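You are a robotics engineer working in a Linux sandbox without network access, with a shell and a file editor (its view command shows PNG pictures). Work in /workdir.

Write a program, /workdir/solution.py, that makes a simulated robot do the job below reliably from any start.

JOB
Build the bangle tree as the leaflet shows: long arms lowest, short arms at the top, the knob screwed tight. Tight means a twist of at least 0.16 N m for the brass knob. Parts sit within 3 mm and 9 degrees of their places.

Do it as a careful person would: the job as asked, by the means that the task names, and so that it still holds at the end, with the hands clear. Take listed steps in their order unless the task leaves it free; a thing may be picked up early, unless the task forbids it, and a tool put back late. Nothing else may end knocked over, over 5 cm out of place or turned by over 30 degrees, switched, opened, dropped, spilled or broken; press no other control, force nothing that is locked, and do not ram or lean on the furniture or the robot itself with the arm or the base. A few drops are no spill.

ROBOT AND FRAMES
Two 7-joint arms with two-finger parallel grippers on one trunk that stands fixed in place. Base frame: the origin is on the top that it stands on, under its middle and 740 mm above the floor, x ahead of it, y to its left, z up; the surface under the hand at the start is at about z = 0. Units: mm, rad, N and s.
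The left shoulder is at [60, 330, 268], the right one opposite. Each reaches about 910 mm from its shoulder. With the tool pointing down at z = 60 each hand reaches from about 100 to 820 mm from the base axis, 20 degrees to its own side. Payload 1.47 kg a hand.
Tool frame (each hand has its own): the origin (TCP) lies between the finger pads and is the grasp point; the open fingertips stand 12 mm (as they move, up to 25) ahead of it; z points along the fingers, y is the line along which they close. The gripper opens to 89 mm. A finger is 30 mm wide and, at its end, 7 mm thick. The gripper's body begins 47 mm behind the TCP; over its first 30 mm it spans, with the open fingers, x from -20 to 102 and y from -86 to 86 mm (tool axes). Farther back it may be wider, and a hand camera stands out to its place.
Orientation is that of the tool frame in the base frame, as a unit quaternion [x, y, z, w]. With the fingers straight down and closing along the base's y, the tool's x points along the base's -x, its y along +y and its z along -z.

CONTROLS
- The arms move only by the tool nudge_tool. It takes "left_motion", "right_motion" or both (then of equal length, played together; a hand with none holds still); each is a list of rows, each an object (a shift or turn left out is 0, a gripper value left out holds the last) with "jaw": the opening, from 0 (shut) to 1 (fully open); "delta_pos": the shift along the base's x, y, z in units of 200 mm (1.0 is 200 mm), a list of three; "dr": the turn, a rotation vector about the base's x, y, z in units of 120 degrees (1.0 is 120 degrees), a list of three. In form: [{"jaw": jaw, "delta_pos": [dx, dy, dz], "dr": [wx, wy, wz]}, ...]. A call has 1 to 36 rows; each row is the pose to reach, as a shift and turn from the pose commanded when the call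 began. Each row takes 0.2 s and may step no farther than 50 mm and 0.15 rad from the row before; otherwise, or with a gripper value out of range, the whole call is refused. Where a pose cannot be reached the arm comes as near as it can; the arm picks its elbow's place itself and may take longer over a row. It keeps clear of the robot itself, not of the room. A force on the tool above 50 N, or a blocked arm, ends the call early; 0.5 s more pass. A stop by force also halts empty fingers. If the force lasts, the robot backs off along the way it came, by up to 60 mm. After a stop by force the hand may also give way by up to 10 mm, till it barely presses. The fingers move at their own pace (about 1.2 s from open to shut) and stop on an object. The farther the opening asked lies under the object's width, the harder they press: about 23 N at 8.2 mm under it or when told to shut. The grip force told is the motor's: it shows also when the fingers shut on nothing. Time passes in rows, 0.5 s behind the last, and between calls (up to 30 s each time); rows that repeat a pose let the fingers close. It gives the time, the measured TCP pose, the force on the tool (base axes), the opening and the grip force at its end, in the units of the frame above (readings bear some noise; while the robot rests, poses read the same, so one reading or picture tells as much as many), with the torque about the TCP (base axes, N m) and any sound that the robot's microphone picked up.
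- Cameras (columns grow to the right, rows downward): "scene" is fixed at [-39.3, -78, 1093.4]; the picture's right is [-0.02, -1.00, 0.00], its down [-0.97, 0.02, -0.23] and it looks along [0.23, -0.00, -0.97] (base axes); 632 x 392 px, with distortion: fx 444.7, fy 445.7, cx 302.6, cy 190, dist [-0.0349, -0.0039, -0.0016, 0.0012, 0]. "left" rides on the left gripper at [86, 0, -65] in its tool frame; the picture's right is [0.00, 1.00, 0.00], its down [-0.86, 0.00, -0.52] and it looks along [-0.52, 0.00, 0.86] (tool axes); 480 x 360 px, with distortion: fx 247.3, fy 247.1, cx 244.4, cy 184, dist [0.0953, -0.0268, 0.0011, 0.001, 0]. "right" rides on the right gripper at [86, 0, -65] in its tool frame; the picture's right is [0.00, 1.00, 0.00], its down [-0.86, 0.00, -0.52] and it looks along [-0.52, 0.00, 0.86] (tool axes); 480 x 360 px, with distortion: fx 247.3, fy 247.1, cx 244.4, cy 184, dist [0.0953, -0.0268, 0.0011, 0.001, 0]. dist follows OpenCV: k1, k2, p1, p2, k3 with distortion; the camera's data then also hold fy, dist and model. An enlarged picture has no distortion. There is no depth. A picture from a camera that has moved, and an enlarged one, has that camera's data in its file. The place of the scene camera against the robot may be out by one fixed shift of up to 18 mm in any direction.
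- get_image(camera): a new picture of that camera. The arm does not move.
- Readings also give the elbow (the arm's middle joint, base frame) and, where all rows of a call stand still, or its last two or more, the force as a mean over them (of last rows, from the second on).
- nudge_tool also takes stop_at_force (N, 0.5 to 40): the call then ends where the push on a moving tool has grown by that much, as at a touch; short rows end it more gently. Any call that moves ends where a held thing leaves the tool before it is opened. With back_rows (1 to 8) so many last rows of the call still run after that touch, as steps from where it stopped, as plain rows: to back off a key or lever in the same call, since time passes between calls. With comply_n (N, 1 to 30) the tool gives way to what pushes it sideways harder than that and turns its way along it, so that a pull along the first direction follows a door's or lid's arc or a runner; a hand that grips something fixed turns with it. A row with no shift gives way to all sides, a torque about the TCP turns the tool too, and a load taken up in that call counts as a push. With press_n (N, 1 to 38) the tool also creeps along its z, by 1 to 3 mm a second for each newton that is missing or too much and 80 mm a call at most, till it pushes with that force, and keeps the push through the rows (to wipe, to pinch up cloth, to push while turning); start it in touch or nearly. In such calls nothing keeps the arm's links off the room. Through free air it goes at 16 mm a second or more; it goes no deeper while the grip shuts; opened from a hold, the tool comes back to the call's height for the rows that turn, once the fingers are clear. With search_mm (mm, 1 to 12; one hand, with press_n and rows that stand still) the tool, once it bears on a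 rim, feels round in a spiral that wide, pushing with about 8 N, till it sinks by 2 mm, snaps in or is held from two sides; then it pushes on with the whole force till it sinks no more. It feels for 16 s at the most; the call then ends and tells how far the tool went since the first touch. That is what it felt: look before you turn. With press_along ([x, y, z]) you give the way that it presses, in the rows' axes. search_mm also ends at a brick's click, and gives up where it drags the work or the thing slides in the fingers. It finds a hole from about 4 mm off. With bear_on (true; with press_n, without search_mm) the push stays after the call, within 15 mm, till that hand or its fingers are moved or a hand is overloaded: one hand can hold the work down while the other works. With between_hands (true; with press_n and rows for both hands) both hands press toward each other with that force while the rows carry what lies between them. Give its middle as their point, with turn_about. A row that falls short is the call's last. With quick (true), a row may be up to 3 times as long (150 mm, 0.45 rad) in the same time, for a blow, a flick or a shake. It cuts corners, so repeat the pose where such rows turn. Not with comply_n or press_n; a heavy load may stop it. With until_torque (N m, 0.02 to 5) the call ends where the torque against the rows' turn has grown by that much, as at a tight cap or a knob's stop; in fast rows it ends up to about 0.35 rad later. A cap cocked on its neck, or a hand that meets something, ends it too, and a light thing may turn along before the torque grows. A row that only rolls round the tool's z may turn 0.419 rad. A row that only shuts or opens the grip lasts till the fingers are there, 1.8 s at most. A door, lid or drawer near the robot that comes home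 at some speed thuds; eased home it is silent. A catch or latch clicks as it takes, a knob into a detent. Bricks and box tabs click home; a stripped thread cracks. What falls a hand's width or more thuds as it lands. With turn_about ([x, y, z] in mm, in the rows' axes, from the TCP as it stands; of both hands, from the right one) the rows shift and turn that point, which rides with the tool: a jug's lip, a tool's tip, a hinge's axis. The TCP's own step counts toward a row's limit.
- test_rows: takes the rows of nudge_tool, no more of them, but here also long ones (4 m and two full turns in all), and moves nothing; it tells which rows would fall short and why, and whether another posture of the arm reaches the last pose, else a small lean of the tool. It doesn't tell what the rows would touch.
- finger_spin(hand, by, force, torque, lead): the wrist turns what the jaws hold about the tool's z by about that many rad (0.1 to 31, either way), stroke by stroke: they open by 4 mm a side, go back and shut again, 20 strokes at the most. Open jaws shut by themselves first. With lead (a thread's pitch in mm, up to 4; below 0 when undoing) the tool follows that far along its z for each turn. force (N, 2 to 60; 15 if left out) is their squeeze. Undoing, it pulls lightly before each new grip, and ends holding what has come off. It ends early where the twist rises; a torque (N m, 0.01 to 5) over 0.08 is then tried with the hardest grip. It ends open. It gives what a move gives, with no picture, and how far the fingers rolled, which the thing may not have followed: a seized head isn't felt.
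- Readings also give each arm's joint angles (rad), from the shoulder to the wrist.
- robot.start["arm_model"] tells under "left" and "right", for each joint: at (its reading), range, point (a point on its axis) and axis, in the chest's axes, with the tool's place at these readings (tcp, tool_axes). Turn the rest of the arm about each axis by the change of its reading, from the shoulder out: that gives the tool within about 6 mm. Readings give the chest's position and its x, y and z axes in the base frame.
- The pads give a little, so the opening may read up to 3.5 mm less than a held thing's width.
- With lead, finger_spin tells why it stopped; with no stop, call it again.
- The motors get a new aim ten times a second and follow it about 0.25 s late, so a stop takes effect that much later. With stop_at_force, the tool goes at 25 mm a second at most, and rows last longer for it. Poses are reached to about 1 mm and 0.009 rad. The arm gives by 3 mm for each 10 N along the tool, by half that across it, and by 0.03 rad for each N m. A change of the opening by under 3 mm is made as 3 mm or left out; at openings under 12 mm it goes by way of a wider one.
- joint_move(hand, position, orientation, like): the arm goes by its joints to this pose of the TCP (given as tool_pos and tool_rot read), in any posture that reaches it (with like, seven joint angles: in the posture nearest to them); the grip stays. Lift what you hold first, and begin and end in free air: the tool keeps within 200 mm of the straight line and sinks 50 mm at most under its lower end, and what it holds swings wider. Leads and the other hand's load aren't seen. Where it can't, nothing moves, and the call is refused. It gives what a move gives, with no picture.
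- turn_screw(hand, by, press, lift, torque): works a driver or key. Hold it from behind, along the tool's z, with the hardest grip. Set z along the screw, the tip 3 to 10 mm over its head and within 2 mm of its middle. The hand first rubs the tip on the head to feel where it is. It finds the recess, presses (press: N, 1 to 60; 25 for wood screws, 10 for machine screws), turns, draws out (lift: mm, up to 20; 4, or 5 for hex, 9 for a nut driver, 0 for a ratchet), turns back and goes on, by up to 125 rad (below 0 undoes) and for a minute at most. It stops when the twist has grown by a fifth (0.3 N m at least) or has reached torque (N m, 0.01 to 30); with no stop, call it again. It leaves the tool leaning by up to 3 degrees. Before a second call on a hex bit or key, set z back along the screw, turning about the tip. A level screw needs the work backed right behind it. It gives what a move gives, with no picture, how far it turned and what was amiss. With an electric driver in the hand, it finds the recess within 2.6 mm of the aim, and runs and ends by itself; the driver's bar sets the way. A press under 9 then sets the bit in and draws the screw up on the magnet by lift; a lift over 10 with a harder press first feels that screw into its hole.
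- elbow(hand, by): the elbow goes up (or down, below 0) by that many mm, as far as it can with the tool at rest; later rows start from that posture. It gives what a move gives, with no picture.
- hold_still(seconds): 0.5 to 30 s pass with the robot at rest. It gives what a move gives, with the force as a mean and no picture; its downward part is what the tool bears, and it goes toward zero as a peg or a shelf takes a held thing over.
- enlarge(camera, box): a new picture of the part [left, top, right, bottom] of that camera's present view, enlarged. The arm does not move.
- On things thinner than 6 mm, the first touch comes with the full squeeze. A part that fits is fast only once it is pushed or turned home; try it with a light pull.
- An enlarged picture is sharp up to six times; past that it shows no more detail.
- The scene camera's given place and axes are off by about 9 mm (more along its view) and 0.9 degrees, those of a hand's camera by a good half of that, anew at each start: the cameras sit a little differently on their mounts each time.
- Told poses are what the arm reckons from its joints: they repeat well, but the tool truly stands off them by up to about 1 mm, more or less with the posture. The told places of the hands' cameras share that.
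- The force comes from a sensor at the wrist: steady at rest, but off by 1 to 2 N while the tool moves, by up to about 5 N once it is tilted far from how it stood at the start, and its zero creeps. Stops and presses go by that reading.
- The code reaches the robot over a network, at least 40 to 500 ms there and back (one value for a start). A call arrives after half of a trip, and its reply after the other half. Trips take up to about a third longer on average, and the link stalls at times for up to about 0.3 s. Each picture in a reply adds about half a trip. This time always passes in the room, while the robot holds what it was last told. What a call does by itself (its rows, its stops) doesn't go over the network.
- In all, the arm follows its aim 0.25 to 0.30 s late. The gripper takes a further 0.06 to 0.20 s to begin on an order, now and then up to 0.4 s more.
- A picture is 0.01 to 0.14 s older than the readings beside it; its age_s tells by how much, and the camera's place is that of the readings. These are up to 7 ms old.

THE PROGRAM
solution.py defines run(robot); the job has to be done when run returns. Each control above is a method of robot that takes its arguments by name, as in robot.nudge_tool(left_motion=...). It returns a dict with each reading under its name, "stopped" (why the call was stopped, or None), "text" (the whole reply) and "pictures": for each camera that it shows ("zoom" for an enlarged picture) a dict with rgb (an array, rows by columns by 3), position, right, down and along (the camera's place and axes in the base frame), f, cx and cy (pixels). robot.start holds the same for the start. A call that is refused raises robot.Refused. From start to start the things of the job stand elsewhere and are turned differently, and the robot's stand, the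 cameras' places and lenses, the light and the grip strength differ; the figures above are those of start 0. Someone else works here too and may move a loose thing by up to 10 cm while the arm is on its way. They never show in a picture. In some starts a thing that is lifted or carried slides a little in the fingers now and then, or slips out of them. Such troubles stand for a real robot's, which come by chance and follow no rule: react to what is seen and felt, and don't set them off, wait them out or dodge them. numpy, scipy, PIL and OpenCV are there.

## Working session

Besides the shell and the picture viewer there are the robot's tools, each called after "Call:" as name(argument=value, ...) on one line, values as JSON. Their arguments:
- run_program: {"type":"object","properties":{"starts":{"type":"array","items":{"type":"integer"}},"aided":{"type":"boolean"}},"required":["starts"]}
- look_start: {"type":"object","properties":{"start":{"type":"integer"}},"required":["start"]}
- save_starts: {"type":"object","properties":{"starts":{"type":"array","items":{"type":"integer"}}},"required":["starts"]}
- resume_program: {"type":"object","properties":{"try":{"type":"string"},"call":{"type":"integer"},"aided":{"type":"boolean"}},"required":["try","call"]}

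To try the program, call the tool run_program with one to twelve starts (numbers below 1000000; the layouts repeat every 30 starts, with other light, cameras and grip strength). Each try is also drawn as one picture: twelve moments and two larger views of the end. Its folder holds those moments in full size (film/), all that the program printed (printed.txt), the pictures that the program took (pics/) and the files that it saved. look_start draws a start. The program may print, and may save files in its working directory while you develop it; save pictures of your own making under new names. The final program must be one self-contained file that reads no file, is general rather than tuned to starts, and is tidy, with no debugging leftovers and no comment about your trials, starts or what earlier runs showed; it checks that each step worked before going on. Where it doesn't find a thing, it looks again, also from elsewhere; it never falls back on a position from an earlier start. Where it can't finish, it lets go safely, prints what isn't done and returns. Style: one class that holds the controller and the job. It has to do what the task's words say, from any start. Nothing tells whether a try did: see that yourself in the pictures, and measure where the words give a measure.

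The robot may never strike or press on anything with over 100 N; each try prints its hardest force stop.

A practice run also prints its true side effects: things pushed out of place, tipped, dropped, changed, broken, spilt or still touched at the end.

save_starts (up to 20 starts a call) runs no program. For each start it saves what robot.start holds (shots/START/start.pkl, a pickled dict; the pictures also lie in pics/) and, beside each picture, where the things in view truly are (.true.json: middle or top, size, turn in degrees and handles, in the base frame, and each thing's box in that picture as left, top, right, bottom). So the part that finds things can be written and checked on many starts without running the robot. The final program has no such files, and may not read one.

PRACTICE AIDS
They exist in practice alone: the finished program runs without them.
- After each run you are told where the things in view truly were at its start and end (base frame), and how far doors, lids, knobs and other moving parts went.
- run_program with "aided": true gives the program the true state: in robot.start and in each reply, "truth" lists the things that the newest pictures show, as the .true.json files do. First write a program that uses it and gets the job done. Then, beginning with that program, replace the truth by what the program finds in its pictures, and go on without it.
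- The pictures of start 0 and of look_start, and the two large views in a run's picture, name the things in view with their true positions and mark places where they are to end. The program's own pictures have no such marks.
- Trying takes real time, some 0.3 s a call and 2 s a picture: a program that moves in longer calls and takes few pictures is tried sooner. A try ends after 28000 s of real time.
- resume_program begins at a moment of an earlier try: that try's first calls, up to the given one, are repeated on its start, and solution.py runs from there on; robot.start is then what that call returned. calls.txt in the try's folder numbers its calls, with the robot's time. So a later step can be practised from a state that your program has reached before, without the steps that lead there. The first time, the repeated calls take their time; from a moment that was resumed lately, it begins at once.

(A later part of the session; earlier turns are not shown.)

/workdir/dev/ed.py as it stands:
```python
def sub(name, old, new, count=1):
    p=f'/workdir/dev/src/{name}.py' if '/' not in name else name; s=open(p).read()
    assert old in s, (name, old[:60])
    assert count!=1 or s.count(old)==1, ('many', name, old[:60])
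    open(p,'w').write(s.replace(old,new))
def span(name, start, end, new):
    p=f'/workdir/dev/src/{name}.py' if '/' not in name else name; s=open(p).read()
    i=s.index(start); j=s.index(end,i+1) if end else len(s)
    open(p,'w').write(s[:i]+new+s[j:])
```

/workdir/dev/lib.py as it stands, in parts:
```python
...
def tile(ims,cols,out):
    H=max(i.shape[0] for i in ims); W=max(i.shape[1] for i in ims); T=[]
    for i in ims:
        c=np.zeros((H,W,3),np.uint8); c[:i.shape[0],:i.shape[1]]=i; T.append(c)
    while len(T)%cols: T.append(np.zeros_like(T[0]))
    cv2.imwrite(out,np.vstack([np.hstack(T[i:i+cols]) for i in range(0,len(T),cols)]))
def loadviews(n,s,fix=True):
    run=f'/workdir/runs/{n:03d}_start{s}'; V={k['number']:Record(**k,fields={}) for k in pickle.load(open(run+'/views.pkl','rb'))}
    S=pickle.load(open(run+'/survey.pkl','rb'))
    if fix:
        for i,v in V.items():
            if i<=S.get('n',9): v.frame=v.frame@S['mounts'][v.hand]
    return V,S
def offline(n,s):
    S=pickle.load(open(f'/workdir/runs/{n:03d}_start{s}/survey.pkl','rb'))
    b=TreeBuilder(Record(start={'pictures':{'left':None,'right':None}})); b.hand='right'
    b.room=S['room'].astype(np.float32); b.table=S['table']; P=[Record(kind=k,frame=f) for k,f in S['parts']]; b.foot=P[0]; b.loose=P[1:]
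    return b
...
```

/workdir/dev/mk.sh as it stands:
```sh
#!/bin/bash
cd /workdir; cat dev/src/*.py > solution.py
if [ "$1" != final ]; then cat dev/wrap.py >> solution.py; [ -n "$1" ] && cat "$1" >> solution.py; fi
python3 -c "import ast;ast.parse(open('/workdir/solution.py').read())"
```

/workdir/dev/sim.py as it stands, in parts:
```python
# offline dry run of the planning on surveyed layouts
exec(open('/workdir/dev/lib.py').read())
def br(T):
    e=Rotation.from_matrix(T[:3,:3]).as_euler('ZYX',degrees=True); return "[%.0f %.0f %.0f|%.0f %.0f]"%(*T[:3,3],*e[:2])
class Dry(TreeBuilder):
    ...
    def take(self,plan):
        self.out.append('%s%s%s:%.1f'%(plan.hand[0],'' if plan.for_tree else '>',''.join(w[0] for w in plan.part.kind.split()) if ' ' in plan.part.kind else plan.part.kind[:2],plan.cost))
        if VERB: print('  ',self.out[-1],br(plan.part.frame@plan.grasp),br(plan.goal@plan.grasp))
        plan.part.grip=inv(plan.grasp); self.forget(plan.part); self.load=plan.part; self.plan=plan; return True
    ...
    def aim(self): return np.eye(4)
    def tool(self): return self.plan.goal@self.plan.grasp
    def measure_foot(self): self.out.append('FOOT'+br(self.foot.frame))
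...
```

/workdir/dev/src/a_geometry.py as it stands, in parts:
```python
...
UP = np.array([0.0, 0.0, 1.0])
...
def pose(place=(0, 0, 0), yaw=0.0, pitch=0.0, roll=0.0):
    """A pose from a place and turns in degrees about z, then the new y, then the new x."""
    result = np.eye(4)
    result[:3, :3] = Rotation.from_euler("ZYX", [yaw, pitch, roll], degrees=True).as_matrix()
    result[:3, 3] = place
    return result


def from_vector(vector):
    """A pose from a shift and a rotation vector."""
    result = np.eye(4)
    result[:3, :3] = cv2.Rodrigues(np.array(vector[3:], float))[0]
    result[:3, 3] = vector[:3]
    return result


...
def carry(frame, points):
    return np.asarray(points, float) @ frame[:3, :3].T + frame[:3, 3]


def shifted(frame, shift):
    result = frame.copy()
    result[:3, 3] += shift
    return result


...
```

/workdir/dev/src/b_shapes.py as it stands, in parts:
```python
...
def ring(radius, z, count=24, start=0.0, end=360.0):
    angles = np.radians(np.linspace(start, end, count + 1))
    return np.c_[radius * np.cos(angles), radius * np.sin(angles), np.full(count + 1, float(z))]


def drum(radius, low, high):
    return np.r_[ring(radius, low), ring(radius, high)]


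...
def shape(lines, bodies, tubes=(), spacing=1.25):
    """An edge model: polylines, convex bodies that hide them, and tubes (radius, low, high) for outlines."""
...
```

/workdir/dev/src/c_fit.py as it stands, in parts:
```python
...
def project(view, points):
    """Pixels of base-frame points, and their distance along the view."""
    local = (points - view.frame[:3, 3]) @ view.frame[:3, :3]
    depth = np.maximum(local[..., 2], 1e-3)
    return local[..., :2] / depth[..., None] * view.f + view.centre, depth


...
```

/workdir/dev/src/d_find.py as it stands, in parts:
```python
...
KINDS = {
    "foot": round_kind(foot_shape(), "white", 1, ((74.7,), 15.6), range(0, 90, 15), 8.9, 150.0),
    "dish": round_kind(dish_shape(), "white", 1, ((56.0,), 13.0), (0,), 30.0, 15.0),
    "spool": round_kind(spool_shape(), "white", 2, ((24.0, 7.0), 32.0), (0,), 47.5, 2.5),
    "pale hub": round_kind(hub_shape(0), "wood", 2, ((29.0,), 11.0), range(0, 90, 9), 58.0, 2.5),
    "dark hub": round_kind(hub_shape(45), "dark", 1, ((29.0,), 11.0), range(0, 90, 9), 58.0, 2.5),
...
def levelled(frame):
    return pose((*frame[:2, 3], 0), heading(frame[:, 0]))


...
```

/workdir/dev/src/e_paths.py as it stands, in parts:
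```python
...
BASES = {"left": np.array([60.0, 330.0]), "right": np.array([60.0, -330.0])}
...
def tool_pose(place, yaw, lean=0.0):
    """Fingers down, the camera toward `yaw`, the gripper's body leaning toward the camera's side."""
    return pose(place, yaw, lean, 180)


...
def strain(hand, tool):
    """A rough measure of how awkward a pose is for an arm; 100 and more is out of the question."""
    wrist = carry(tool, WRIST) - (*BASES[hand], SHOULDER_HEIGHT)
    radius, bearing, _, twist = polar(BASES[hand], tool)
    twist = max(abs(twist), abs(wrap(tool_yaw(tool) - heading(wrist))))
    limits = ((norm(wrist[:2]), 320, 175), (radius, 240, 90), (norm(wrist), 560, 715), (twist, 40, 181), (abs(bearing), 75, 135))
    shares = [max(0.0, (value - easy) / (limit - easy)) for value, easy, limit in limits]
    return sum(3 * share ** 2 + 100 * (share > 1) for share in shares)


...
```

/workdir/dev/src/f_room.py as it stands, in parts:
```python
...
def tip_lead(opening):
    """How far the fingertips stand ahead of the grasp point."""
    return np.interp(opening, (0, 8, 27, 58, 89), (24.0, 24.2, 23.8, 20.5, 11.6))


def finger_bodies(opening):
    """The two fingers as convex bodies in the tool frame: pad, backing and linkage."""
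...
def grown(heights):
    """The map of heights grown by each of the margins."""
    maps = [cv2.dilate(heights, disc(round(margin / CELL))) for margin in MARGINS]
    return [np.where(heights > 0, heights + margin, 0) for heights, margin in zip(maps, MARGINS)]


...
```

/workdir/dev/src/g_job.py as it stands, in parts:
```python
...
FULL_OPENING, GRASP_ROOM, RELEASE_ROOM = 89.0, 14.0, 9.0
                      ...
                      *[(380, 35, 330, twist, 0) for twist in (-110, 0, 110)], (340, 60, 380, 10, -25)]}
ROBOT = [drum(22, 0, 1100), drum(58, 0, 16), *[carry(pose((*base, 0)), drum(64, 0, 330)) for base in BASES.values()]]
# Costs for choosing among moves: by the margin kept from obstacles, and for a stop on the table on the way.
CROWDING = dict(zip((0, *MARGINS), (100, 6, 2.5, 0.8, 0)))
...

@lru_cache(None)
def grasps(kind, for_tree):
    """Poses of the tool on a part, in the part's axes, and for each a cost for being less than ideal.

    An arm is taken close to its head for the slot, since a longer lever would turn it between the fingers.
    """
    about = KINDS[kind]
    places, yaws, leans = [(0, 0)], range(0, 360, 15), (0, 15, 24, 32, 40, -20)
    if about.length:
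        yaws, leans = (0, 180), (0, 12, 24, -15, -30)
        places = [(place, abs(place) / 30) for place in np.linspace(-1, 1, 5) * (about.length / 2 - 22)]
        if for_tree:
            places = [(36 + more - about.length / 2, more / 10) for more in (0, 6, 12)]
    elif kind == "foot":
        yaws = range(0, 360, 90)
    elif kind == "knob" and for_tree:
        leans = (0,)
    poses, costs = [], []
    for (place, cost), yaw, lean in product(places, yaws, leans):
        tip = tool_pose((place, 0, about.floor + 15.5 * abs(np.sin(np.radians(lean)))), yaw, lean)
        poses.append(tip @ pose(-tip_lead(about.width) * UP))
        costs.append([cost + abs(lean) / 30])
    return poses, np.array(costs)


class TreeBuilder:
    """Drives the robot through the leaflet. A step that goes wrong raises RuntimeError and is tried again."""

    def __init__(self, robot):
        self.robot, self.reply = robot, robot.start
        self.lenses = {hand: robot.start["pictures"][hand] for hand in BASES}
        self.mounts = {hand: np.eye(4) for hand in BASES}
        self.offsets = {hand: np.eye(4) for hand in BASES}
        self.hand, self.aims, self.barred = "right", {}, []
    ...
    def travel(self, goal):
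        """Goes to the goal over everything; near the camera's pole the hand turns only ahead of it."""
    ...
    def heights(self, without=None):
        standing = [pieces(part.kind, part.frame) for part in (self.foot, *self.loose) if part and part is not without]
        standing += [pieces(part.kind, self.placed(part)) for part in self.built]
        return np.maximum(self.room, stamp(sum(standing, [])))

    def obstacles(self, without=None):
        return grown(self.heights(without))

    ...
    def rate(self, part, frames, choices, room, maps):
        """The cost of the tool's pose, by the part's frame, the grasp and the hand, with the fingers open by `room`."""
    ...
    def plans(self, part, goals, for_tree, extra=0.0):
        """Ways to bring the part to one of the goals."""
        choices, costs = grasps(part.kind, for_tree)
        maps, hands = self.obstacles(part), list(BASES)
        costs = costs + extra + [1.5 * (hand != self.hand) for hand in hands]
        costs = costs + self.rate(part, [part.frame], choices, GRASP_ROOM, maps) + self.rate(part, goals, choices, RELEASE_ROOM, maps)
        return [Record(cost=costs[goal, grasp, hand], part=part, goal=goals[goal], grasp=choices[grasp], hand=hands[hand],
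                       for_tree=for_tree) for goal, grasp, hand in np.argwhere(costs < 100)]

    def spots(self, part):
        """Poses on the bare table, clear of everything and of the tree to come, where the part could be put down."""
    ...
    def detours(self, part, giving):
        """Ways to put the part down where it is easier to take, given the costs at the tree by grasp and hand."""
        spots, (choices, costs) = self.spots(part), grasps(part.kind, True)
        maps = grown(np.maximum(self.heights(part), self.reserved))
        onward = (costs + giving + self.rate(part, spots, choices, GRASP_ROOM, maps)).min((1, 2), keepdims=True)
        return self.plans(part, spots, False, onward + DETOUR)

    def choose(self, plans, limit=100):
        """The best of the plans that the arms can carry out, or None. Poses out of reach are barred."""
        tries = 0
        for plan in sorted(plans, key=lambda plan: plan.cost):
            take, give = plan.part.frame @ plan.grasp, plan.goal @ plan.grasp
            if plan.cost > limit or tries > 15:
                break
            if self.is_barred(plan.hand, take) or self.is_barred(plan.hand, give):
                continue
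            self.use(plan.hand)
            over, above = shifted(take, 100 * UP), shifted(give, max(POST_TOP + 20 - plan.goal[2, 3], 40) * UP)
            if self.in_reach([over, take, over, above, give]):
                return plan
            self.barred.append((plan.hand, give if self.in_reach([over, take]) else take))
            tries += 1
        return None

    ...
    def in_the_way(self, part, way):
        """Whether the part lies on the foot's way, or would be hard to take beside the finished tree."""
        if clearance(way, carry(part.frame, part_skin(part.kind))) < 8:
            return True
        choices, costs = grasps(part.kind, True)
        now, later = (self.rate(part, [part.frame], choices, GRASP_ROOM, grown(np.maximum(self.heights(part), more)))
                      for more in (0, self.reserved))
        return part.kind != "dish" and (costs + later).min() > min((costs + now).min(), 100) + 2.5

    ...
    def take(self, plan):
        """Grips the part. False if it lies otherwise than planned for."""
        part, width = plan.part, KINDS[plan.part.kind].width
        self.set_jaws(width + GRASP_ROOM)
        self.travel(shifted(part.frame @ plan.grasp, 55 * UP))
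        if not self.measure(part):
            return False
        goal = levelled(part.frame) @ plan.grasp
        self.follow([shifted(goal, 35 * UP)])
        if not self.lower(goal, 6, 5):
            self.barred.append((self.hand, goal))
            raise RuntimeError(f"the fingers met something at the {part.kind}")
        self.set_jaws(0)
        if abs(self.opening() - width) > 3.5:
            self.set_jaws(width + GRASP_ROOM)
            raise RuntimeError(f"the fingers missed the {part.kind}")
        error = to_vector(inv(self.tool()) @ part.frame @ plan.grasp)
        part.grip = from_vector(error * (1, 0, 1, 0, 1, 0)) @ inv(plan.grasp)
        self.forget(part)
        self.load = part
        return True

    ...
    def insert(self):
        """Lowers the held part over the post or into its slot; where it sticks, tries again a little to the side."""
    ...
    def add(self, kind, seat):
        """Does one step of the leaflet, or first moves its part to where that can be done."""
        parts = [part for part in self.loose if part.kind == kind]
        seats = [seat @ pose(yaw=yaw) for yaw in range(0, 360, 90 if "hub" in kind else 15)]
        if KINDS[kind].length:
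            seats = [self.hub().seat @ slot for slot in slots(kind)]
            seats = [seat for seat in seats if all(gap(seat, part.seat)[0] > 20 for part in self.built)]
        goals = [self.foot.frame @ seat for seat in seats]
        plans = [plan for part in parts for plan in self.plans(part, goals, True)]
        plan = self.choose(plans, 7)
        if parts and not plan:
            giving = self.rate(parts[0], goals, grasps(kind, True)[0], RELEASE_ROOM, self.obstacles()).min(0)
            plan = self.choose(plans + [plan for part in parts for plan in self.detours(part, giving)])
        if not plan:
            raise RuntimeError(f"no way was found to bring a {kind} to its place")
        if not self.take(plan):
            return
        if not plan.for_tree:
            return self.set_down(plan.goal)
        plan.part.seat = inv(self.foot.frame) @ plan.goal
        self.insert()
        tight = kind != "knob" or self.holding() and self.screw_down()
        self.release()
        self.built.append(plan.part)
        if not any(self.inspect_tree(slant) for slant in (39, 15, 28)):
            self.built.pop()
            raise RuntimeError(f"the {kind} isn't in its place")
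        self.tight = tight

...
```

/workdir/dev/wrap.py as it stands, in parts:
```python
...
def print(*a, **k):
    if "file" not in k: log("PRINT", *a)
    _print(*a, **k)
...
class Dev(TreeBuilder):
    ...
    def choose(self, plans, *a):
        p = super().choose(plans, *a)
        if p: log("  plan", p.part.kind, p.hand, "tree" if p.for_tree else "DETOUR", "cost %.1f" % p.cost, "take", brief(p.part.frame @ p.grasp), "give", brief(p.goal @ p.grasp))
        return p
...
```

```bash
cd /workdir && python3 - <<'E'
import sys; sys.path.insert(0,'/workdir/dev')
from ed import *
span('g_job','@lru_cache(None)\ndef grasps','class TreeBuilder','''@lru_cache(None)
def grasps(kind, for_tree):
    """Poses of the tool in the part's axes, as it takes the part and as it holds it, with costs for being less than ideal.

    An arm is taken close to its head for the slot, since a longer lever would turn it between the fingers.
    Just to move it, fingers rolled to one side will do: it rolls with them as they shut.
    """
    about = KINDS[kind]
    places, yaws, leans, rolls = [(0, 0)], range(0, 360, 15), (0, 15, 24, 32, 40, -20), (0,)
    if about.length and for_tree:
        yaws, leans = (0, 180), (0, 12, 24, -15, -30)
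        places = [(36 + more - about.length / 2, more / 10) for more in (0, 6, 12)]
    elif about.length:
        yaws, leans, rolls = (0, 180), (0, 15, 30, 42, -15, -30), (0, -18, 18, -32, 32)
        places = [(place, abs(place) / 30) for place in np.linspace(-1, 1, 5) * (about.length / 2 - 22)]
    elif kind == "foot":
        yaws = range(0, 360, 90)
    elif kind == "knob" and for_tree:
        leans = (0,)
    fingers, result = np.vstack(finger_bodies(about.width + GRASP_ROOM)), Record(taking=[], holding=[], costs=[])
    for (place, cost), yaw, lean, roll in product(places, yaws, leans, rolls):
        tool = pose((place, 0, 0), roll=roll) @ tool_pose((0, 0, 0), yaw, lean) @ pose(-tip_lead(about.width) * UP)
        tips = fingers + (tip_lead(about.width) - tip_lead(about.width + GRASP_ROOM)) * UP
        tool = shifted(tool, (about.floor - carry(tool, tips)[:, 2].min()) * UP)
        result.taking.append(tool)
        result.holding.append(pose(17 * UP, roll=-roll) @ shifted(tool, -17 * UP))
        result.costs.append([cost + abs(lean) / 30 + abs(roll) / 5])
    result.costs = np.array(result.costs)
    return result


''')
sub('g_job','''        choices, costs = grasps(part.kind, for_tree)
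        maps, hands = self.obstacles(part), list(BASES)
        costs = costs + extra + [1.5 * (hand != self.hand) for hand in hands]
        costs = costs + self.rate(part, [part.frame], choices, GRASP_ROOM, maps) + self.rate(part, goals, choices, RELEASE_ROOM, maps)
        return [Record(cost=costs[goal, grasp, hand], part=part, goal=goals[goal], grasp=choices[grasp], hand=hands[hand],
                       for_tree=for_tree) for goal, grasp, hand in np.argwhere(costs < 100)]''','''        ways, maps, hands = grasps(part.kind, for_tree), self.obstacles(part), list(BASES)
        costs = ways.costs + extra + [1.5 * (hand != self.hand) for hand in hands]
        costs = costs + self.rate(part, [part.frame], ways.taking, GRASP_ROOM, maps)
        costs = costs + self.rate(part, goals, ways.holding, RELEASE_ROOM, maps)
        return [Record(cost=costs[goal, way, hand], part=part, goal=goals[goal], taking=ways.taking[way],
                       holding=ways.holding[way], hand=hands[hand], for_tree=for_tree)
                for goal, way, hand in np.argwhere(costs < 100)]''')
sub('g_job','''        spots, (choices, costs) = self.spots(part), grasps(part.kind, True)
        maps = grown(np.maximum(self.heights(part), self.reserved))
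        onward = (costs + giving + self.rate(part, spots, choices, GRASP_ROOM, maps)).min((1, 2), keepdims=True)''','''        spots, ways = self.spots(part), grasps(part.kind, True)
        maps = grown(np.maximum(self.heights(part), self.reserved))
        onward = (ways.costs + giving + self.rate(part, spots, ways.taking, GRASP_ROOM, maps)).min((1, 2), keepdims=True)''')
sub('g_job','take, give = plan.part.frame @ plan.grasp, plan.goal @ plan.grasp','take, give = plan.part.frame @ plan.taking, plan.goal @ plan.holding')
sub('g_job','''        choices, costs = grasps(part.kind, True)
        now, later = (self.rate(part, [part.frame], choices, GRASP_ROOM, grown(np.maximum(self.heights(part), more)))
                      for more in (0, self.reserved))
        return part.kind != "dish" and (costs + later).min() > min((costs + now).min(), 100) + 2.5''','''        ways, maps = grasps(part.kind, True), [grown(np.maximum(self.heights(part), more)) for more in (0, self.reserved)]
        now, later = ((ways.costs + self.rate(part, [part.frame], ways.taking, GRASP_ROOM, heights)).min() for heights in maps)
        return part.kind != "dish" and later > min(now, 100) + 2.5''')
sub('g_job','self.travel(shifted(part.frame @ plan.grasp, 55 * UP))','self.travel(shifted(part.frame @ plan.taking, 55 * UP))')
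sub('g_job','goal = levelled(part.frame) @ plan.grasp','goal = levelled(part.frame) @ plan.taking')
sub('g_job','''part.frame @ plan.grasp)
        part.grip = from_vector(error * (1, 0, 1, 0, 1, 0)) @ inv(plan.grasp)''','''part.frame @ plan.taking)
        part.grip = from_vector(error * (1, 0, 1, 0, 1, 0)) @ inv(plan.holding)''')
sub('g_job','grasps(kind, True)[0], RELEASE','grasps(kind, True).holding, RELEASE')
sub('e_paths','(radius, 240, 90)','(radius, 240, 70)')
E
sed -i 's/plan\.part\.frame@plan\.grasp/plan.part.frame@plan.taking/; s/plan\.goal@plan\.grasp/plan.goal@plan.holding/g; s/inv(plan\.grasp)/inv(plan.holding)/; s/self\.plan\.goal@self\.plan\.grasp/self.plan.goal@self.plan.holding/; s/"\[%.0f %.0f %.0f|%.0f %.0f\]"%(\*T\[:3,3\],\*e\[:2\])/"[%.0f %.0f %.0f|%.0f %.0f %.0f]"%(*T[:3,3],*e)/' dev/sim.py
sed -i 's/p\.part\.frame @ p\.grasp/p.part.frame @ p.taking/; s/p\.goal @ p\.grasp/p.goal @ p.holding/' dev/wrap.py
grep -n "grasp\b" dev/src/g_job.py dev/sim.py dev/wrap.py; time python3 dev/sim.py -v 20:2 22:9
```

```text
dev/src/g_job.py:445:        """The cost of the tool's pose, by the part's frame, the grasp and the hand, with the fingers open by `room`."""
dev/src/g_job.py:455:        return np.array([[cost(frame @ grasp) for grasp in choices] for frame in frames]).reshape(-1, len(choices), len(BASES))
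dev/src/g_job.py:481:        """Ways to put the part down where it is easier to take, given the costs at the tree by grasp and hand."""
dev/src/g_job.py:576:        part, maps, grasp = self.load, self.obstacles(), inv(self.load.grip)
dev/src/g_job.py:578:        costs = self.rate(part, places, [grasp], RELEASE_ROOM, maps)[:, 0, list(BASES).index(self.hand)]
dev/src/g_job.py:581:            if costs[index] < 90 and self.in_reach([shifted(places[index] @ grasp, 100 * UP), places[index] @ grasp]):
   r>sp:3.7 [407 -82 28|45 -20 180] [430 -370 28|-45 -20 180]
   r>kn:4.6 [203 -429 35|-60 32 180] [371 -421 35|-60 32 180]
   rdi:2.2 [374 -254 43|75 40 180] [281 -81 59|84 40 180]
   rph:1.3 [323 -500 28|-65 40 180] [293 -93 84|9 40 180]
   rla:1.9 [333 102 30|-4 12 180] [337 -86 90|9 12 180]
   rla:2.4 [356 59 30|4 12 180] [269 -32 90|99 12 180]
   lla:4.0 [324 201 30|-10 12 180] [290 -159 90|-81 12 180]
   lla:2.9 [461 226 32|-28 -30 180] [215 -106 92|9 -30 180]
   lsp:8.8 [188 -228 29|165 32 180] [291 -97 107|-6 32 180]
   rdh:3.7 [496 -451 28|23 40 180] [281 -82 138|84 40 180]
   rma:1.6 [145 89 27|-10 0 180] [314 -47 141|54 0 180]
   rma:4.0 [370 15 30|-177 -15 -180] [231 -61 144|-36 -15 180]
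   rma:4.7 [472 150 27|-3 0 180] [323 -127 141|-36 0 180]
   rma:5.0 [304 301 30|-137 12 -180] [248 -140 144|54 12 180]
   rsp:6.0 [435 -375 24|-15 0 180] [280 -96 156|84 0 180]
   lph:2.9 [145 -137 26|-135 15 180] [285 -97 190|-21 15 180]
   lsa:1.8 [290 239 30|-4 12 180] [343 -85 198|9 12 180]
   lsa:2.7 [168 147 31|-14 24 180] [211 -107 199|-171 24 180]
   rsa:2.9 [167 201 27|4 0 180] [270 -37 195|99 0 -180]
   r>sa:9.0 [140 259 31|20 42 180] [166 69 31|65 42 180]
   rsa:1.4 [148 31 27|65 0 180] [289 -154 195|99 0 -180]
   rkn:2.5 [365 -410 30|0 0 180] [280 -96 216|9 0 180]
2 19 cpu 24 r>sp:3.7 r>kn:4.6 rdi:2.2 rph:1.3 rla:1.9 rla:2.4 lla:4.0 lla:2.9 lsp:8.8 rdh:3.7 rma:1.6 rma:4.0 rma:4.7 rma:5.0 rsp:6.0 lph:2.9 lsa:1.8 lsa:2.7 rsa:2.9 r>sa:9.0 rsa:1.4 rkn:2.5
   r>di:3.1 [385 -533 38|-60 0 180] [120 -690 38|-60 0 180]
   r>sp:3.5 [240 -501 27|-30 15 180] [405 -238 27|-30 15 180]
   r>fo:1.6 [231 -346 179|-8 32 180] [361 -496 179|-8 32 180]
   rdi:2.1 [131 -701 43|-45 40 180] [354 -508 59|-68 40 180]
   rph:1.3 [218 -671 28|-81 40 180] [353 -506 84|-68 40 180]
   rla:1.6 [358 -93 30|4 12 180] [412 -502 90|-8 12 180]
   rla:1.7 [432 -44 30|-2 12 180] [339 -558 90|-98 12 180]
   rla:2.4 [394 -159 30|-23 12 180] [356 -436 90|82 12 180]
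   rla:8.0 [342 -257 32|93 -30 180] [289 -486 92|-8 -30 180]
   rsp:7.1 [408 -227 29|45 32 180] [352 -504 107|-68 32 180]
   rdh:2.2 [162 -521 28|-60 40 180] [358 -502 138|-38 40 180]
   rma:1.2 [459 20 27|16 0 180] [384 -541 141|-53 0 180]
   rma:3.4 [377 47 27|-105 0 -180] [301 -530 141|37 0 180]
   l>ma:8.2 [119 -212 30|3 15 180] [321 -129 30|3 15 180]
   rma:2.8 [301 -130 27|3 0 180] [395 -458 141|37 0 180]
Setback: no way was found to bring a medium arm to its place
FAIL 
9 11 cpu 46 r>di:3.1 r>sp:3.5 r>fo:1.6 FOOT[348 -494 0|82 0 0] rdi:2.1 rph:1.3 rla:1.6 rla:1.7 rla:2.4 rla:8.0 rsp:7.1 rdh:2.2 rma:1.2 rma:3.4 l>ma:8.2 rma:2.8
real	1m10.149s
user	1m7.878s
sys	0m2.341s
```

```bash
cd /workdir && cat > dev/t13.py <<'E'
exec(open('/workdir/dev/lib.py').read())
V,S=loadviews(22,9)
ims=[]
for n,v in V.items():
    uv,z=project(v,np.array([[62,-256,10.]]))
    if z[0]>20 and 20<uv[0,0]<v.rgb.shape[1]-20 and 20<uv[0,1]<v.rgb.shape[0]-20:
        print(n,uv,z,v.rgb.shape)
        im=cv2.resize(np.ascontiguousarray(v.rgb[:,:,::-1]),None,fx=3,fy=3,interpolation=cv2.INTER_CUBIC)
        for zz in (0,30,60):
            for u in project(v,carry(pose((60,-330,0)),ring(64,zz,36)))[0]: cv2.circle(im,tuple(int(x*3+1) for x in u),2,(0,0,255),-1)
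        c=(uv[0]*3).astype(int); im=cv2.copyMakeBorder(im,300,300,300,300,0)[c[1]:c[1]+600,c[0]:c[0]+600]
        ims.append(im)
tile(ims[:3],3,'/workdir/pics/a.png')
E
python3 dev/t13.py
```

```text
3 [[187.07 263.51]] [557.93] (358, 480, 3)
6 [[338.8   50.45]] [443.12] (358, 480, 3)
9 [[401.43 317.97]] [494.49] (358, 480, 3)
11 [[215.11 256.25]] [544.4] (358, 480, 3)
13 [[199.31 316.31]] [493.97] (358, 480, 3)
```

View /workdir/pics/a.png

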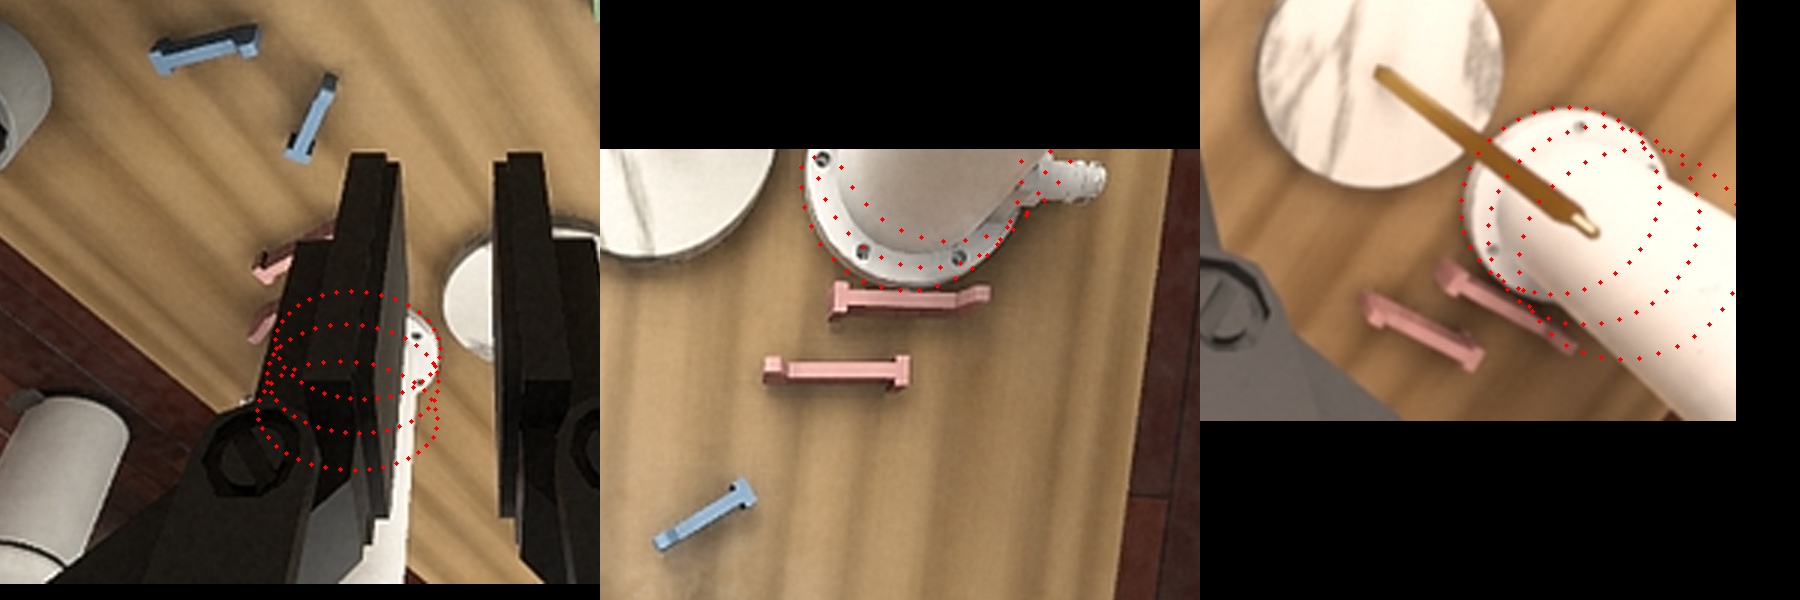

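```bash
cd /workdir && python3 - <<'E'
import sys; sys.path.insert(0,'/workdir/dev')
from ed import *
sub('g_job','''ROBOT = [drum(22, 0, 1100), drum(58, 0, 16), *[carry(pose((*base, 0)), drum(64, 0, 330)) for base in BASES.values()]]''','''ROBOT = [drum(22, 0, 1100), drum(58, 0, 16),
         *[body + (*base, 0) for base in BASES.values() for body in (drum(63, 0, 10), drum(53, 0, 330))]]''')
E
time python3 dev/sim.py -v 22:9 | tail -12; dev/mk.sh
```

```text
   rla:1.7 [432 -44 30|-2 12 180] [339 -558 90|-98 12 180]
   rla:2.4 [394 -159 30|-23 12 180] [356 -436 90|82 12 180]
   rla:8.0 [342 -257 32|93 -30 180] [289 -486 92|-8 -30 180]
   rsp:7.1 [408 -227 29|45 32 180] [352 -504 107|-68 32 180]
   rdh:2.2 [162 -521 28|-60 40 180] [358 -502 138|-38 40 180]
   rma:1.2 [459 20 27|16 0 180] [384 -541 141|-53 0 180]
   rma:3.4 [377 47 27|-105 0 -180] [301 -530 141|37 0 180]
   l>ma:8.2 [119 -212 30|3 15 180] [321 -129 30|3 15 180]
   rma:2.8 [301 -130 27|3 0 180] [395 -458 141|37 0 180]
Setback: no way was found to bring a medium arm to its place
FAIL 
9 11 cpu 52 r>di:3.1 r>sp:3.5 r>fo:1.6 FOOT[348 -494 0|82 0 0] rdi:2.1 rph:1.3 rla:1.6 rla:1.7 rla:2.4 rla:8.0 rsp:7.1 rdh:2.2 rma:1.2 rma:3.4 l>ma:8.2 rma:2.8
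real	0m52.879s
user	0m51.839s
sys	0m1.229s
```

```bash
cd /workdir && sed -i "s/b.room=S\['room'\].astype(np.float32);/b.room=S['room'].astype(np.float32); b.room[b.room==330]=0; b.room=np.maximum(b.room,stamp(ROBOT));/" dev/lib.py && time python3 dev/sim.py -v 22:9 | tail -14; dev/mk.sh
```

```text
   rma:1.2 [459 20 27|16 0 180] [384 -541 141|-53 0 180]
   rma:3.4 [377 47 27|-105 0 -180] [301 -530 141|37 0 180]
   l>ma:7.7 [112 -212 27|3 0 180] [315 -129 27|3 0 180]
   rma:2.8 [301 -130 27|3 0 180] [395 -458 141|37 0 180]
   l>ma:14.6 [96 -248 36|171 -28 -159] [329 -133 37|-89 -30 180]
   rma:3.0 [330 -171 27|91 0 180] [312 -447 141|-53 0 180]
   rsp:6.0 [430 -670 24|-75 0 180] [348 -494 156|7 0 180]
   rph:1.3 [430 -336 26|57 15 180] [352 -497 190|-38 15 180]
   rsa:1.6 [159 3 27|9 0 180] [289 -486 195|-8 0 180]
   rsa:1.6 [160 -59 27|-15 0 180] [407 -502 195|-8 0 180]
   rsa:1.7 [186 -115 30|34 12 180] [339 -558 198|-98 12 -180]
   rsa:2.3 [62 108 27|-6 0 180] [355 -441 195|-98 0 -180]
   rkn:2.5 [340 -666 30|-90 0 -180] [348 -494 216|-8 0 180]
9 19 cpu 50 r>di:3.1 r>sp:3.5 r>fo:1.6 FOOT[348 -494 0|82 0 0] rdi:2.1 rph:1.3 rla:1.6 rla:1.7 rla:2.4 rla:8.0 rsp:7.1 rdh:2.2 rma:1.2 rma:3.4 l>ma:7.7 rma:2.8 l>ma:14.6 rma:3.0 rsp:6.0 rph:1.3 rsa:1.6 rsa:1.6 rsa:1.7 rsa:2.3 rkn:2.5
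real	0m51.017s
user	0m49.841s
sys	0m1.364s
```

Call:
run_program(starts=[0,2,9,16])

```text
start 0: the program ran to its end; ended at 2291 s after 1300 calls; force stops 0; side effects: none; picture: runs/023_start0/film.png
truly, at the start (base frame, mm): marble foot middle [303.0, -72.0, 98.0], turned 58.0 degrees; pin dish middle [429.0, -261.0, 20.0], turned 165.0 degrees; pale hub middle [118.0, -210.0, 11.0], turned 179.0 degrees; long arm middle [454.0, -16.0, 14.0], turned -113.0 degrees; long arm middle [391.0, 71.0, 14.0], turned 3.0 degrees; long arm middle [469.0, 154.0, 14.0], turned 4.0 degrees; long arm middle [541.0, 238.0, 14.0], turned 171.0 degrees; spool middle [551.0, -411.0, 16.0], turned -8.0 degrees; dark hub middle [248.0, -384.0, 11.0], turned 7.0 degrees; medium arm middle [426.0, 267.0, 14.0], turned -115.0 degrees; medium arm middle [331.0, 296.0, 14.0], turned -159.0 degrees; medium arm middle [122.0, -5.0, 14.0], turned -1.0 degrees; medium arm middle [121.0, 60.0, 14.0], turned 18.0 degrees; spool middle [219.0, -268.0, 16.0], turned -12.0 degrees; pale hub middle [301.0, -228.0, 11.0], turned 79.0 degrees; short arm middle [226.0, 81.0, 14.0], turned -29.0 degrees
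truly, at the end (base frame, mm): marble foot middle [302.0, -53.0, 98.0], turned 68.0 degrees; pin dish middle [302.0, -53.0, 36.0], turned 109.0 degrees; pale hub middle [302.0, -53.0, 175.0], turned 157.0 degrees; long arm middle [279.0, -112.0, 73.0], turned -111.0 degrees; long arm middle [325.0, 6.0, 73.0], turned 69.0 degrees; long arm middle [361.0, -75.0, 73.0], turned -21.0 degrees; long arm middle [243.0, -30.0, 73.0], turned 159.0 degrees; spool middle [302.0, -53.0, 94.0], turned 76.0 degrees; dark hub middle [302.0, -53.0, 121.0], turned 114.0 degrees; medium arm middle [324.0, -102.0, 127.0], turned -66.0 degrees; medium arm middle [253.0, -74.0, 127.0], turned -156.0 degrees; medium arm middle [281.0, -3.0, 127.0], turned 114.0 degrees; medium arm middle [351.0, -31.0, 127.0], turned 24.0 degrees; spool middle [302.0, -52.0, 148.0], turned 59.0 degrees; pale hub middle [302.0, -53.0, 67.0], turned 159.0 degrees; short arm middle [262.0, -36.0, 181.0], turned 157.0 degrees
Setback: the fingers missed the long arm
Setback: the long arm isn't where it was
Setback: the tree isn't where it was
Setback: the tree isn't where it was
Setback: the long arm doesn't go into its place
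Setback: the tree isn't where it was
Setback: the long arm doesn't go into its place
Setback: the tree isn't where it was
Setback: the long arm doesn't go into its place
Setback: the tree isn't where it was
Setback: the spool doesn't go into its place
Setback: the fingers missed the short arm
The tree is built and its knob is tight.

start 2: the program ran to its end; ended at 1307 s after 888 calls; force stops 0; side effects: none; picture: runs/023_start2/film.png
truly, at the start (base frame, mm): marble foot middle [280.0, -95.0, 98.0], turned -90.0 degrees; pin dish middle [371.0, -268.0, 20.0], turned -109.0 degrees; pale hub middle [150.0, -133.0, 11.0], turned 165.0 degrees; long arm middle [355.0, 59.0, 14.0], turned 5.0 degrees; long arm middle [337.0, 99.0, 14.0], turned -5.0 degrees; long arm middle [322.0, 200.0, 14.0], turned -10.0 degrees; long arm middle [463.0, 224.0, 14.0], turned 152.0 degrees; spool middle [412.0, -76.0, 16.0], turned 65.0 degrees; dark hub middle [481.0, -458.0, 11.0], turned -97.0 degrees; medium arm middle [472.0, 150.0, 14.0], turned -2.0 degrees; medium arm middle [304.0, 305.0, 14.0], turned 43.0 degrees; medium arm middle [364.0, 15.0, 14.0], turned 3.0 degrees; medium arm middle [141.0, 89.0, 14.0], turned -10.0 degrees; spool middle [199.0, -229.0, 16.0], turned 62.0 degrees; pale hub middle [317.0, -487.0, 11.0], turned 26.0 degrees; short arm middle [143.0, 153.0, 14.0], turned -14.0 degrees
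truly, at the end (base frame, mm): marble foot middle [281.0, -129.0, 98.0], turned -90.0 degrees; pin dish middle [281.0, -130.0, 36.0], turned -95.0 degrees; pale hub middle [150.0, -133.0, 11.0], turned 165.0 degrees; long arm middle [349.0, 58.0, 14.0], turned 4.0 degrees; long arm middle [344.0, -128.0, 72.0], turned 1.0 degrees; long arm middle [279.0, -66.0, 71.0], turned 91.0 degrees; long arm middle [463.0, 224.0, 14.0], turned 152.0 degrees; spool middle [435.0, -375.0, 16.0], turned -24.0 degrees; dark hub middle [481.0, -458.0, 11.0], turned -97.0 degrees; medium arm middle [472.0, 150.0, 14.0], turned -2.0 degrees; medium arm middle [304.0, 305.0, 14.0], turned 43.0 degrees; medium arm middle [331.0, -375.0, 14.0], turned -43.0 degrees; medium arm middle [141.0, 89.0, 14.0], turned -10.0 degrees; spool middle [155.0, 10.0, 16.0], turned 62.0 degrees; pale hub middle [281.0, -129.0, 67.0], turned 91.0 degrees; short arm middle [143.0, 153.0, 14.0], turned -14.0 degrees
Setback: the long arm has shifted in the fingers
Setback: the tree isn't where it was
Setback: the long arm has shifted in the fingers
Setback: the tree isn't where it was
Setback: the tree isn't where it was
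Setback: the tree isn't where it was
Setback: the tree isn't where it was
Setback: the tree isn't where it was
Setback: the tree isn't where it was
Setback: the tree isn't where it was
Setback: the tree isn't where it was
Setback: the tree isn't where it was
Setback: the tree isn't where it was
Setback: the tree isn't where it was
Setback: the tree isn't where it was
Setback: the tree isn't where it was
Setback: the tree isn't where it was
Setback: the tree isn't where it was
Not done; not on the tree: long arm, long arm, spool, dark hub, medium arm, medium arm, medium arm, medium arm, spool, pale hub, short arm, short arm, short arm, short arm, knob

start 9: the program ran to its end; ended at 890 s after 434 calls; force stops 0; side effects: none; picture: runs/023_start9/film.png
truly, at the start (base frame, mm): marble foot middle [217.0, -345.0, 98.0], turned 15.0 degrees; pin dish middle [383.0, -537.0, 20.0], turned -132.0 degrees; pale hub middle [428.0, -343.0, 11.0], turned 177.0 degrees; long arm middle [397.0, -163.0, 14.0], turned -23.0 degrees; long arm middle [343.0, -263.0, 14.0], turned -87.0 degrees; long arm middle [357.0, -94.0, 14.0], turned 4.0 degrees; long arm middle [430.0, -45.0, 14.0], turned -2.0 degrees; spool middle [233.0, -498.0, 16.0], turned -78.0 degrees; dark hub middle [154.0, -510.0, 11.0], turned 105.0 degrees; medium arm middle [453.0, 18.0, 14.0], turned 15.0 degrees; medium arm middle [377.0, 41.0, 14.0], turned 75.0 degrees; medium arm middle [61.0, -256.0, 14.0], turned -178.0 degrees; medium arm middle [99.0, -214.0, 14.0], turned 3.0 degrees; short arm middle [169.0, -127.0, 14.0], turned 35.0 degrees; short arm middle [146.0, -56.0, 14.0], turned -15.0 degrees; short arm middle [174.0, 5.0, 14.0], turned -172.0 degrees
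truly, at the end (base frame, mm): marble foot middle [348.0, -164.0, 98.0], turned 15.0 degrees; pin dish middle [347.0, -164.0, 36.0], turned -111.0 degrees; pale hub middle [428.0, -343.0, 11.0], turned 177.0 degrees; long arm middle [409.0, -146.0, 72.0], turned 15.0 degrees; long arm middle [294.0, -586.0, 14.0], turned 48.0 degrees; long arm middle [365.0, -224.0, 72.0], turned -75.0 degrees; long arm middle [331.0, -102.0, 73.0], turned 105.0 degrees; spool middle [233.0, -498.0, 16.0], turned -78.0 degrees; dark hub middle [154.0, -510.0, 11.0], turned 105.0 degrees; medium arm middle [453.0, 18.0, 14.0], turned 15.0 degrees; medium arm middle [377.0, 41.0, 14.0], turned 75.0 degrees; spool middle [429.0, -671.0, 16.0], turned 7.0 degrees; pale hub middle [348.0, -163.0, 67.0], turned -75.0 degrees; short arm middle [169.0, -127.0, 14.0], turned 35.0 degrees; short arm middle [146.0, -56.0, 14.0], turned -15.0 degrees; short arm middle [174.0, 5.0, 14.0], turned -172.0 degrees
Setback: no way was found to bring a long arm to its place
Setback: no way was found to bring a long arm to its place
Setback: no way was found to bring a long arm to its place
Setback: no way was found to bring a long arm to its place
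Setback: no way was found to bring a long arm to its place
Setback: no way was found to bring a long arm to its place
Setback: no way was found to bring a long arm to its place
Setback: no way was found to bring a long arm to its place
Setback: no way was found to bring a long arm to its place
Setback: no way was found to bring a long arm to its place
Setback: no way was found to bring a long arm to its place
Not done; not on the tree: long arm, spool, dark hub, medium arm, medium arm, medium arm, medium arm, spool, pale hub, short arm, short arm, short arm, short arm, knob

start 16: the program ran to its end; ended at 259 s after 148 calls; force stops 0; side effects: none; picture: runs/023_start16/film.png
truly, at the start (base frame, mm): marble foot middle [361.0, -140.0, 98.0], turned 174.0 degrees; pin dish middle [403.0, -356.0, 20.0], turned 65.0 degrees; pale hub middle [178.0, -139.0, 11.0], turned -76.0 degrees; long arm middle [457.0, 29.0, 14.0], turned -79.0 degrees; long arm middle [421.0, 112.0, 14.0], turned 0.0 degrees; long arm middle [495.0, 156.0, 14.0], turned -4.0 degrees; long arm middle [420.0, 197.0, 14.0], turned 1.0 degrees; spool middle [348.0, 7.0, 16.0], turned -12.0 degrees; dark hub middle [198.0, -242.0, 11.0], turned -57.0 degrees; medium arm middle [355.0, 287.0, 14.0], turned 98.0 degrees; medium arm middle [559.0, 254.0, 14.0], turned 65.0 degrees; medium arm middle [236.0, 45.0, 14.0], turned 1.0 degrees; medium arm middle [139.0, -4.0, 14.0], turned -5.0 degrees; spool middle [91.0, -238.0, 16.0], turned -80.0 degrees; pale hub middle [267.0, -439.0, 11.0], turned 107.0 degrees; short arm middle [285.0, 125.0, 14.0], turned 36.0 degrees
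truly, at the end (base frame, mm): marble foot middle [361.0, -140.0, 98.0], turned 174.0 degrees; pin dish middle [403.0, -356.0, 20.0], turned 68.0 degrees; pale hub middle [178.0, -139.0, 11.0], turned -76.0 degrees; long arm middle [457.0, 29.0, 14.0], turned -79.0 degrees; long arm middle [421.0, 112.0, 14.0], turned 0.0 degrees; long arm middle [495.0, 156.0, 14.0], turned -4.0 degrees; long arm middle [420.0, 197.0, 14.0], turned 1.0 degrees; spool middle [348.0, 7.0, 16.0], turned -12.0 degrees; dark hub middle [198.0, -242.0, 11.0], turned -57.0 degrees; medium arm middle [355.0, 287.0, 14.0], turned 98.0 degrees; medium arm middle [559.0, 254.0, 14.0], turned 65.0 degrees; medium arm middle [236.0, 45.0, 14.0], turned 1.0 degrees; medium arm middle [139.0, -4.0, 14.0], turned -5.0 degrees; spool middle [91.0, -238.0, 16.0], turned -80.0 degrees; pale hub middle [267.0, -439.0, 11.0], turned 107.0 degrees; short arm middle [285.0, 125.0, 14.0], turned 36.0 degrees
Setback: the dish has shifted in the fingers
Setback: the foot is nowhere to be seen
Setback: the foot isn't where it was
Setback: the foot is nowhere to be seen
Setback: the foot is nowhere to be seen
Setback: the foot is nowhere to be seen
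Setback: the foot is nowhere to be seen
Setback: the foot is nowhere to be seen
Setback: the foot is nowhere to be seen
Setback: the foot is nowhere to be seen
Not done; not on the tree: dish, pale hub, long arm, long arm, long arm, long arm, spool, dark hub, medium arm, medium arm, medium arm, medium arm, spool, pale hub, short arm, short arm, short arm, short arm, knob
```

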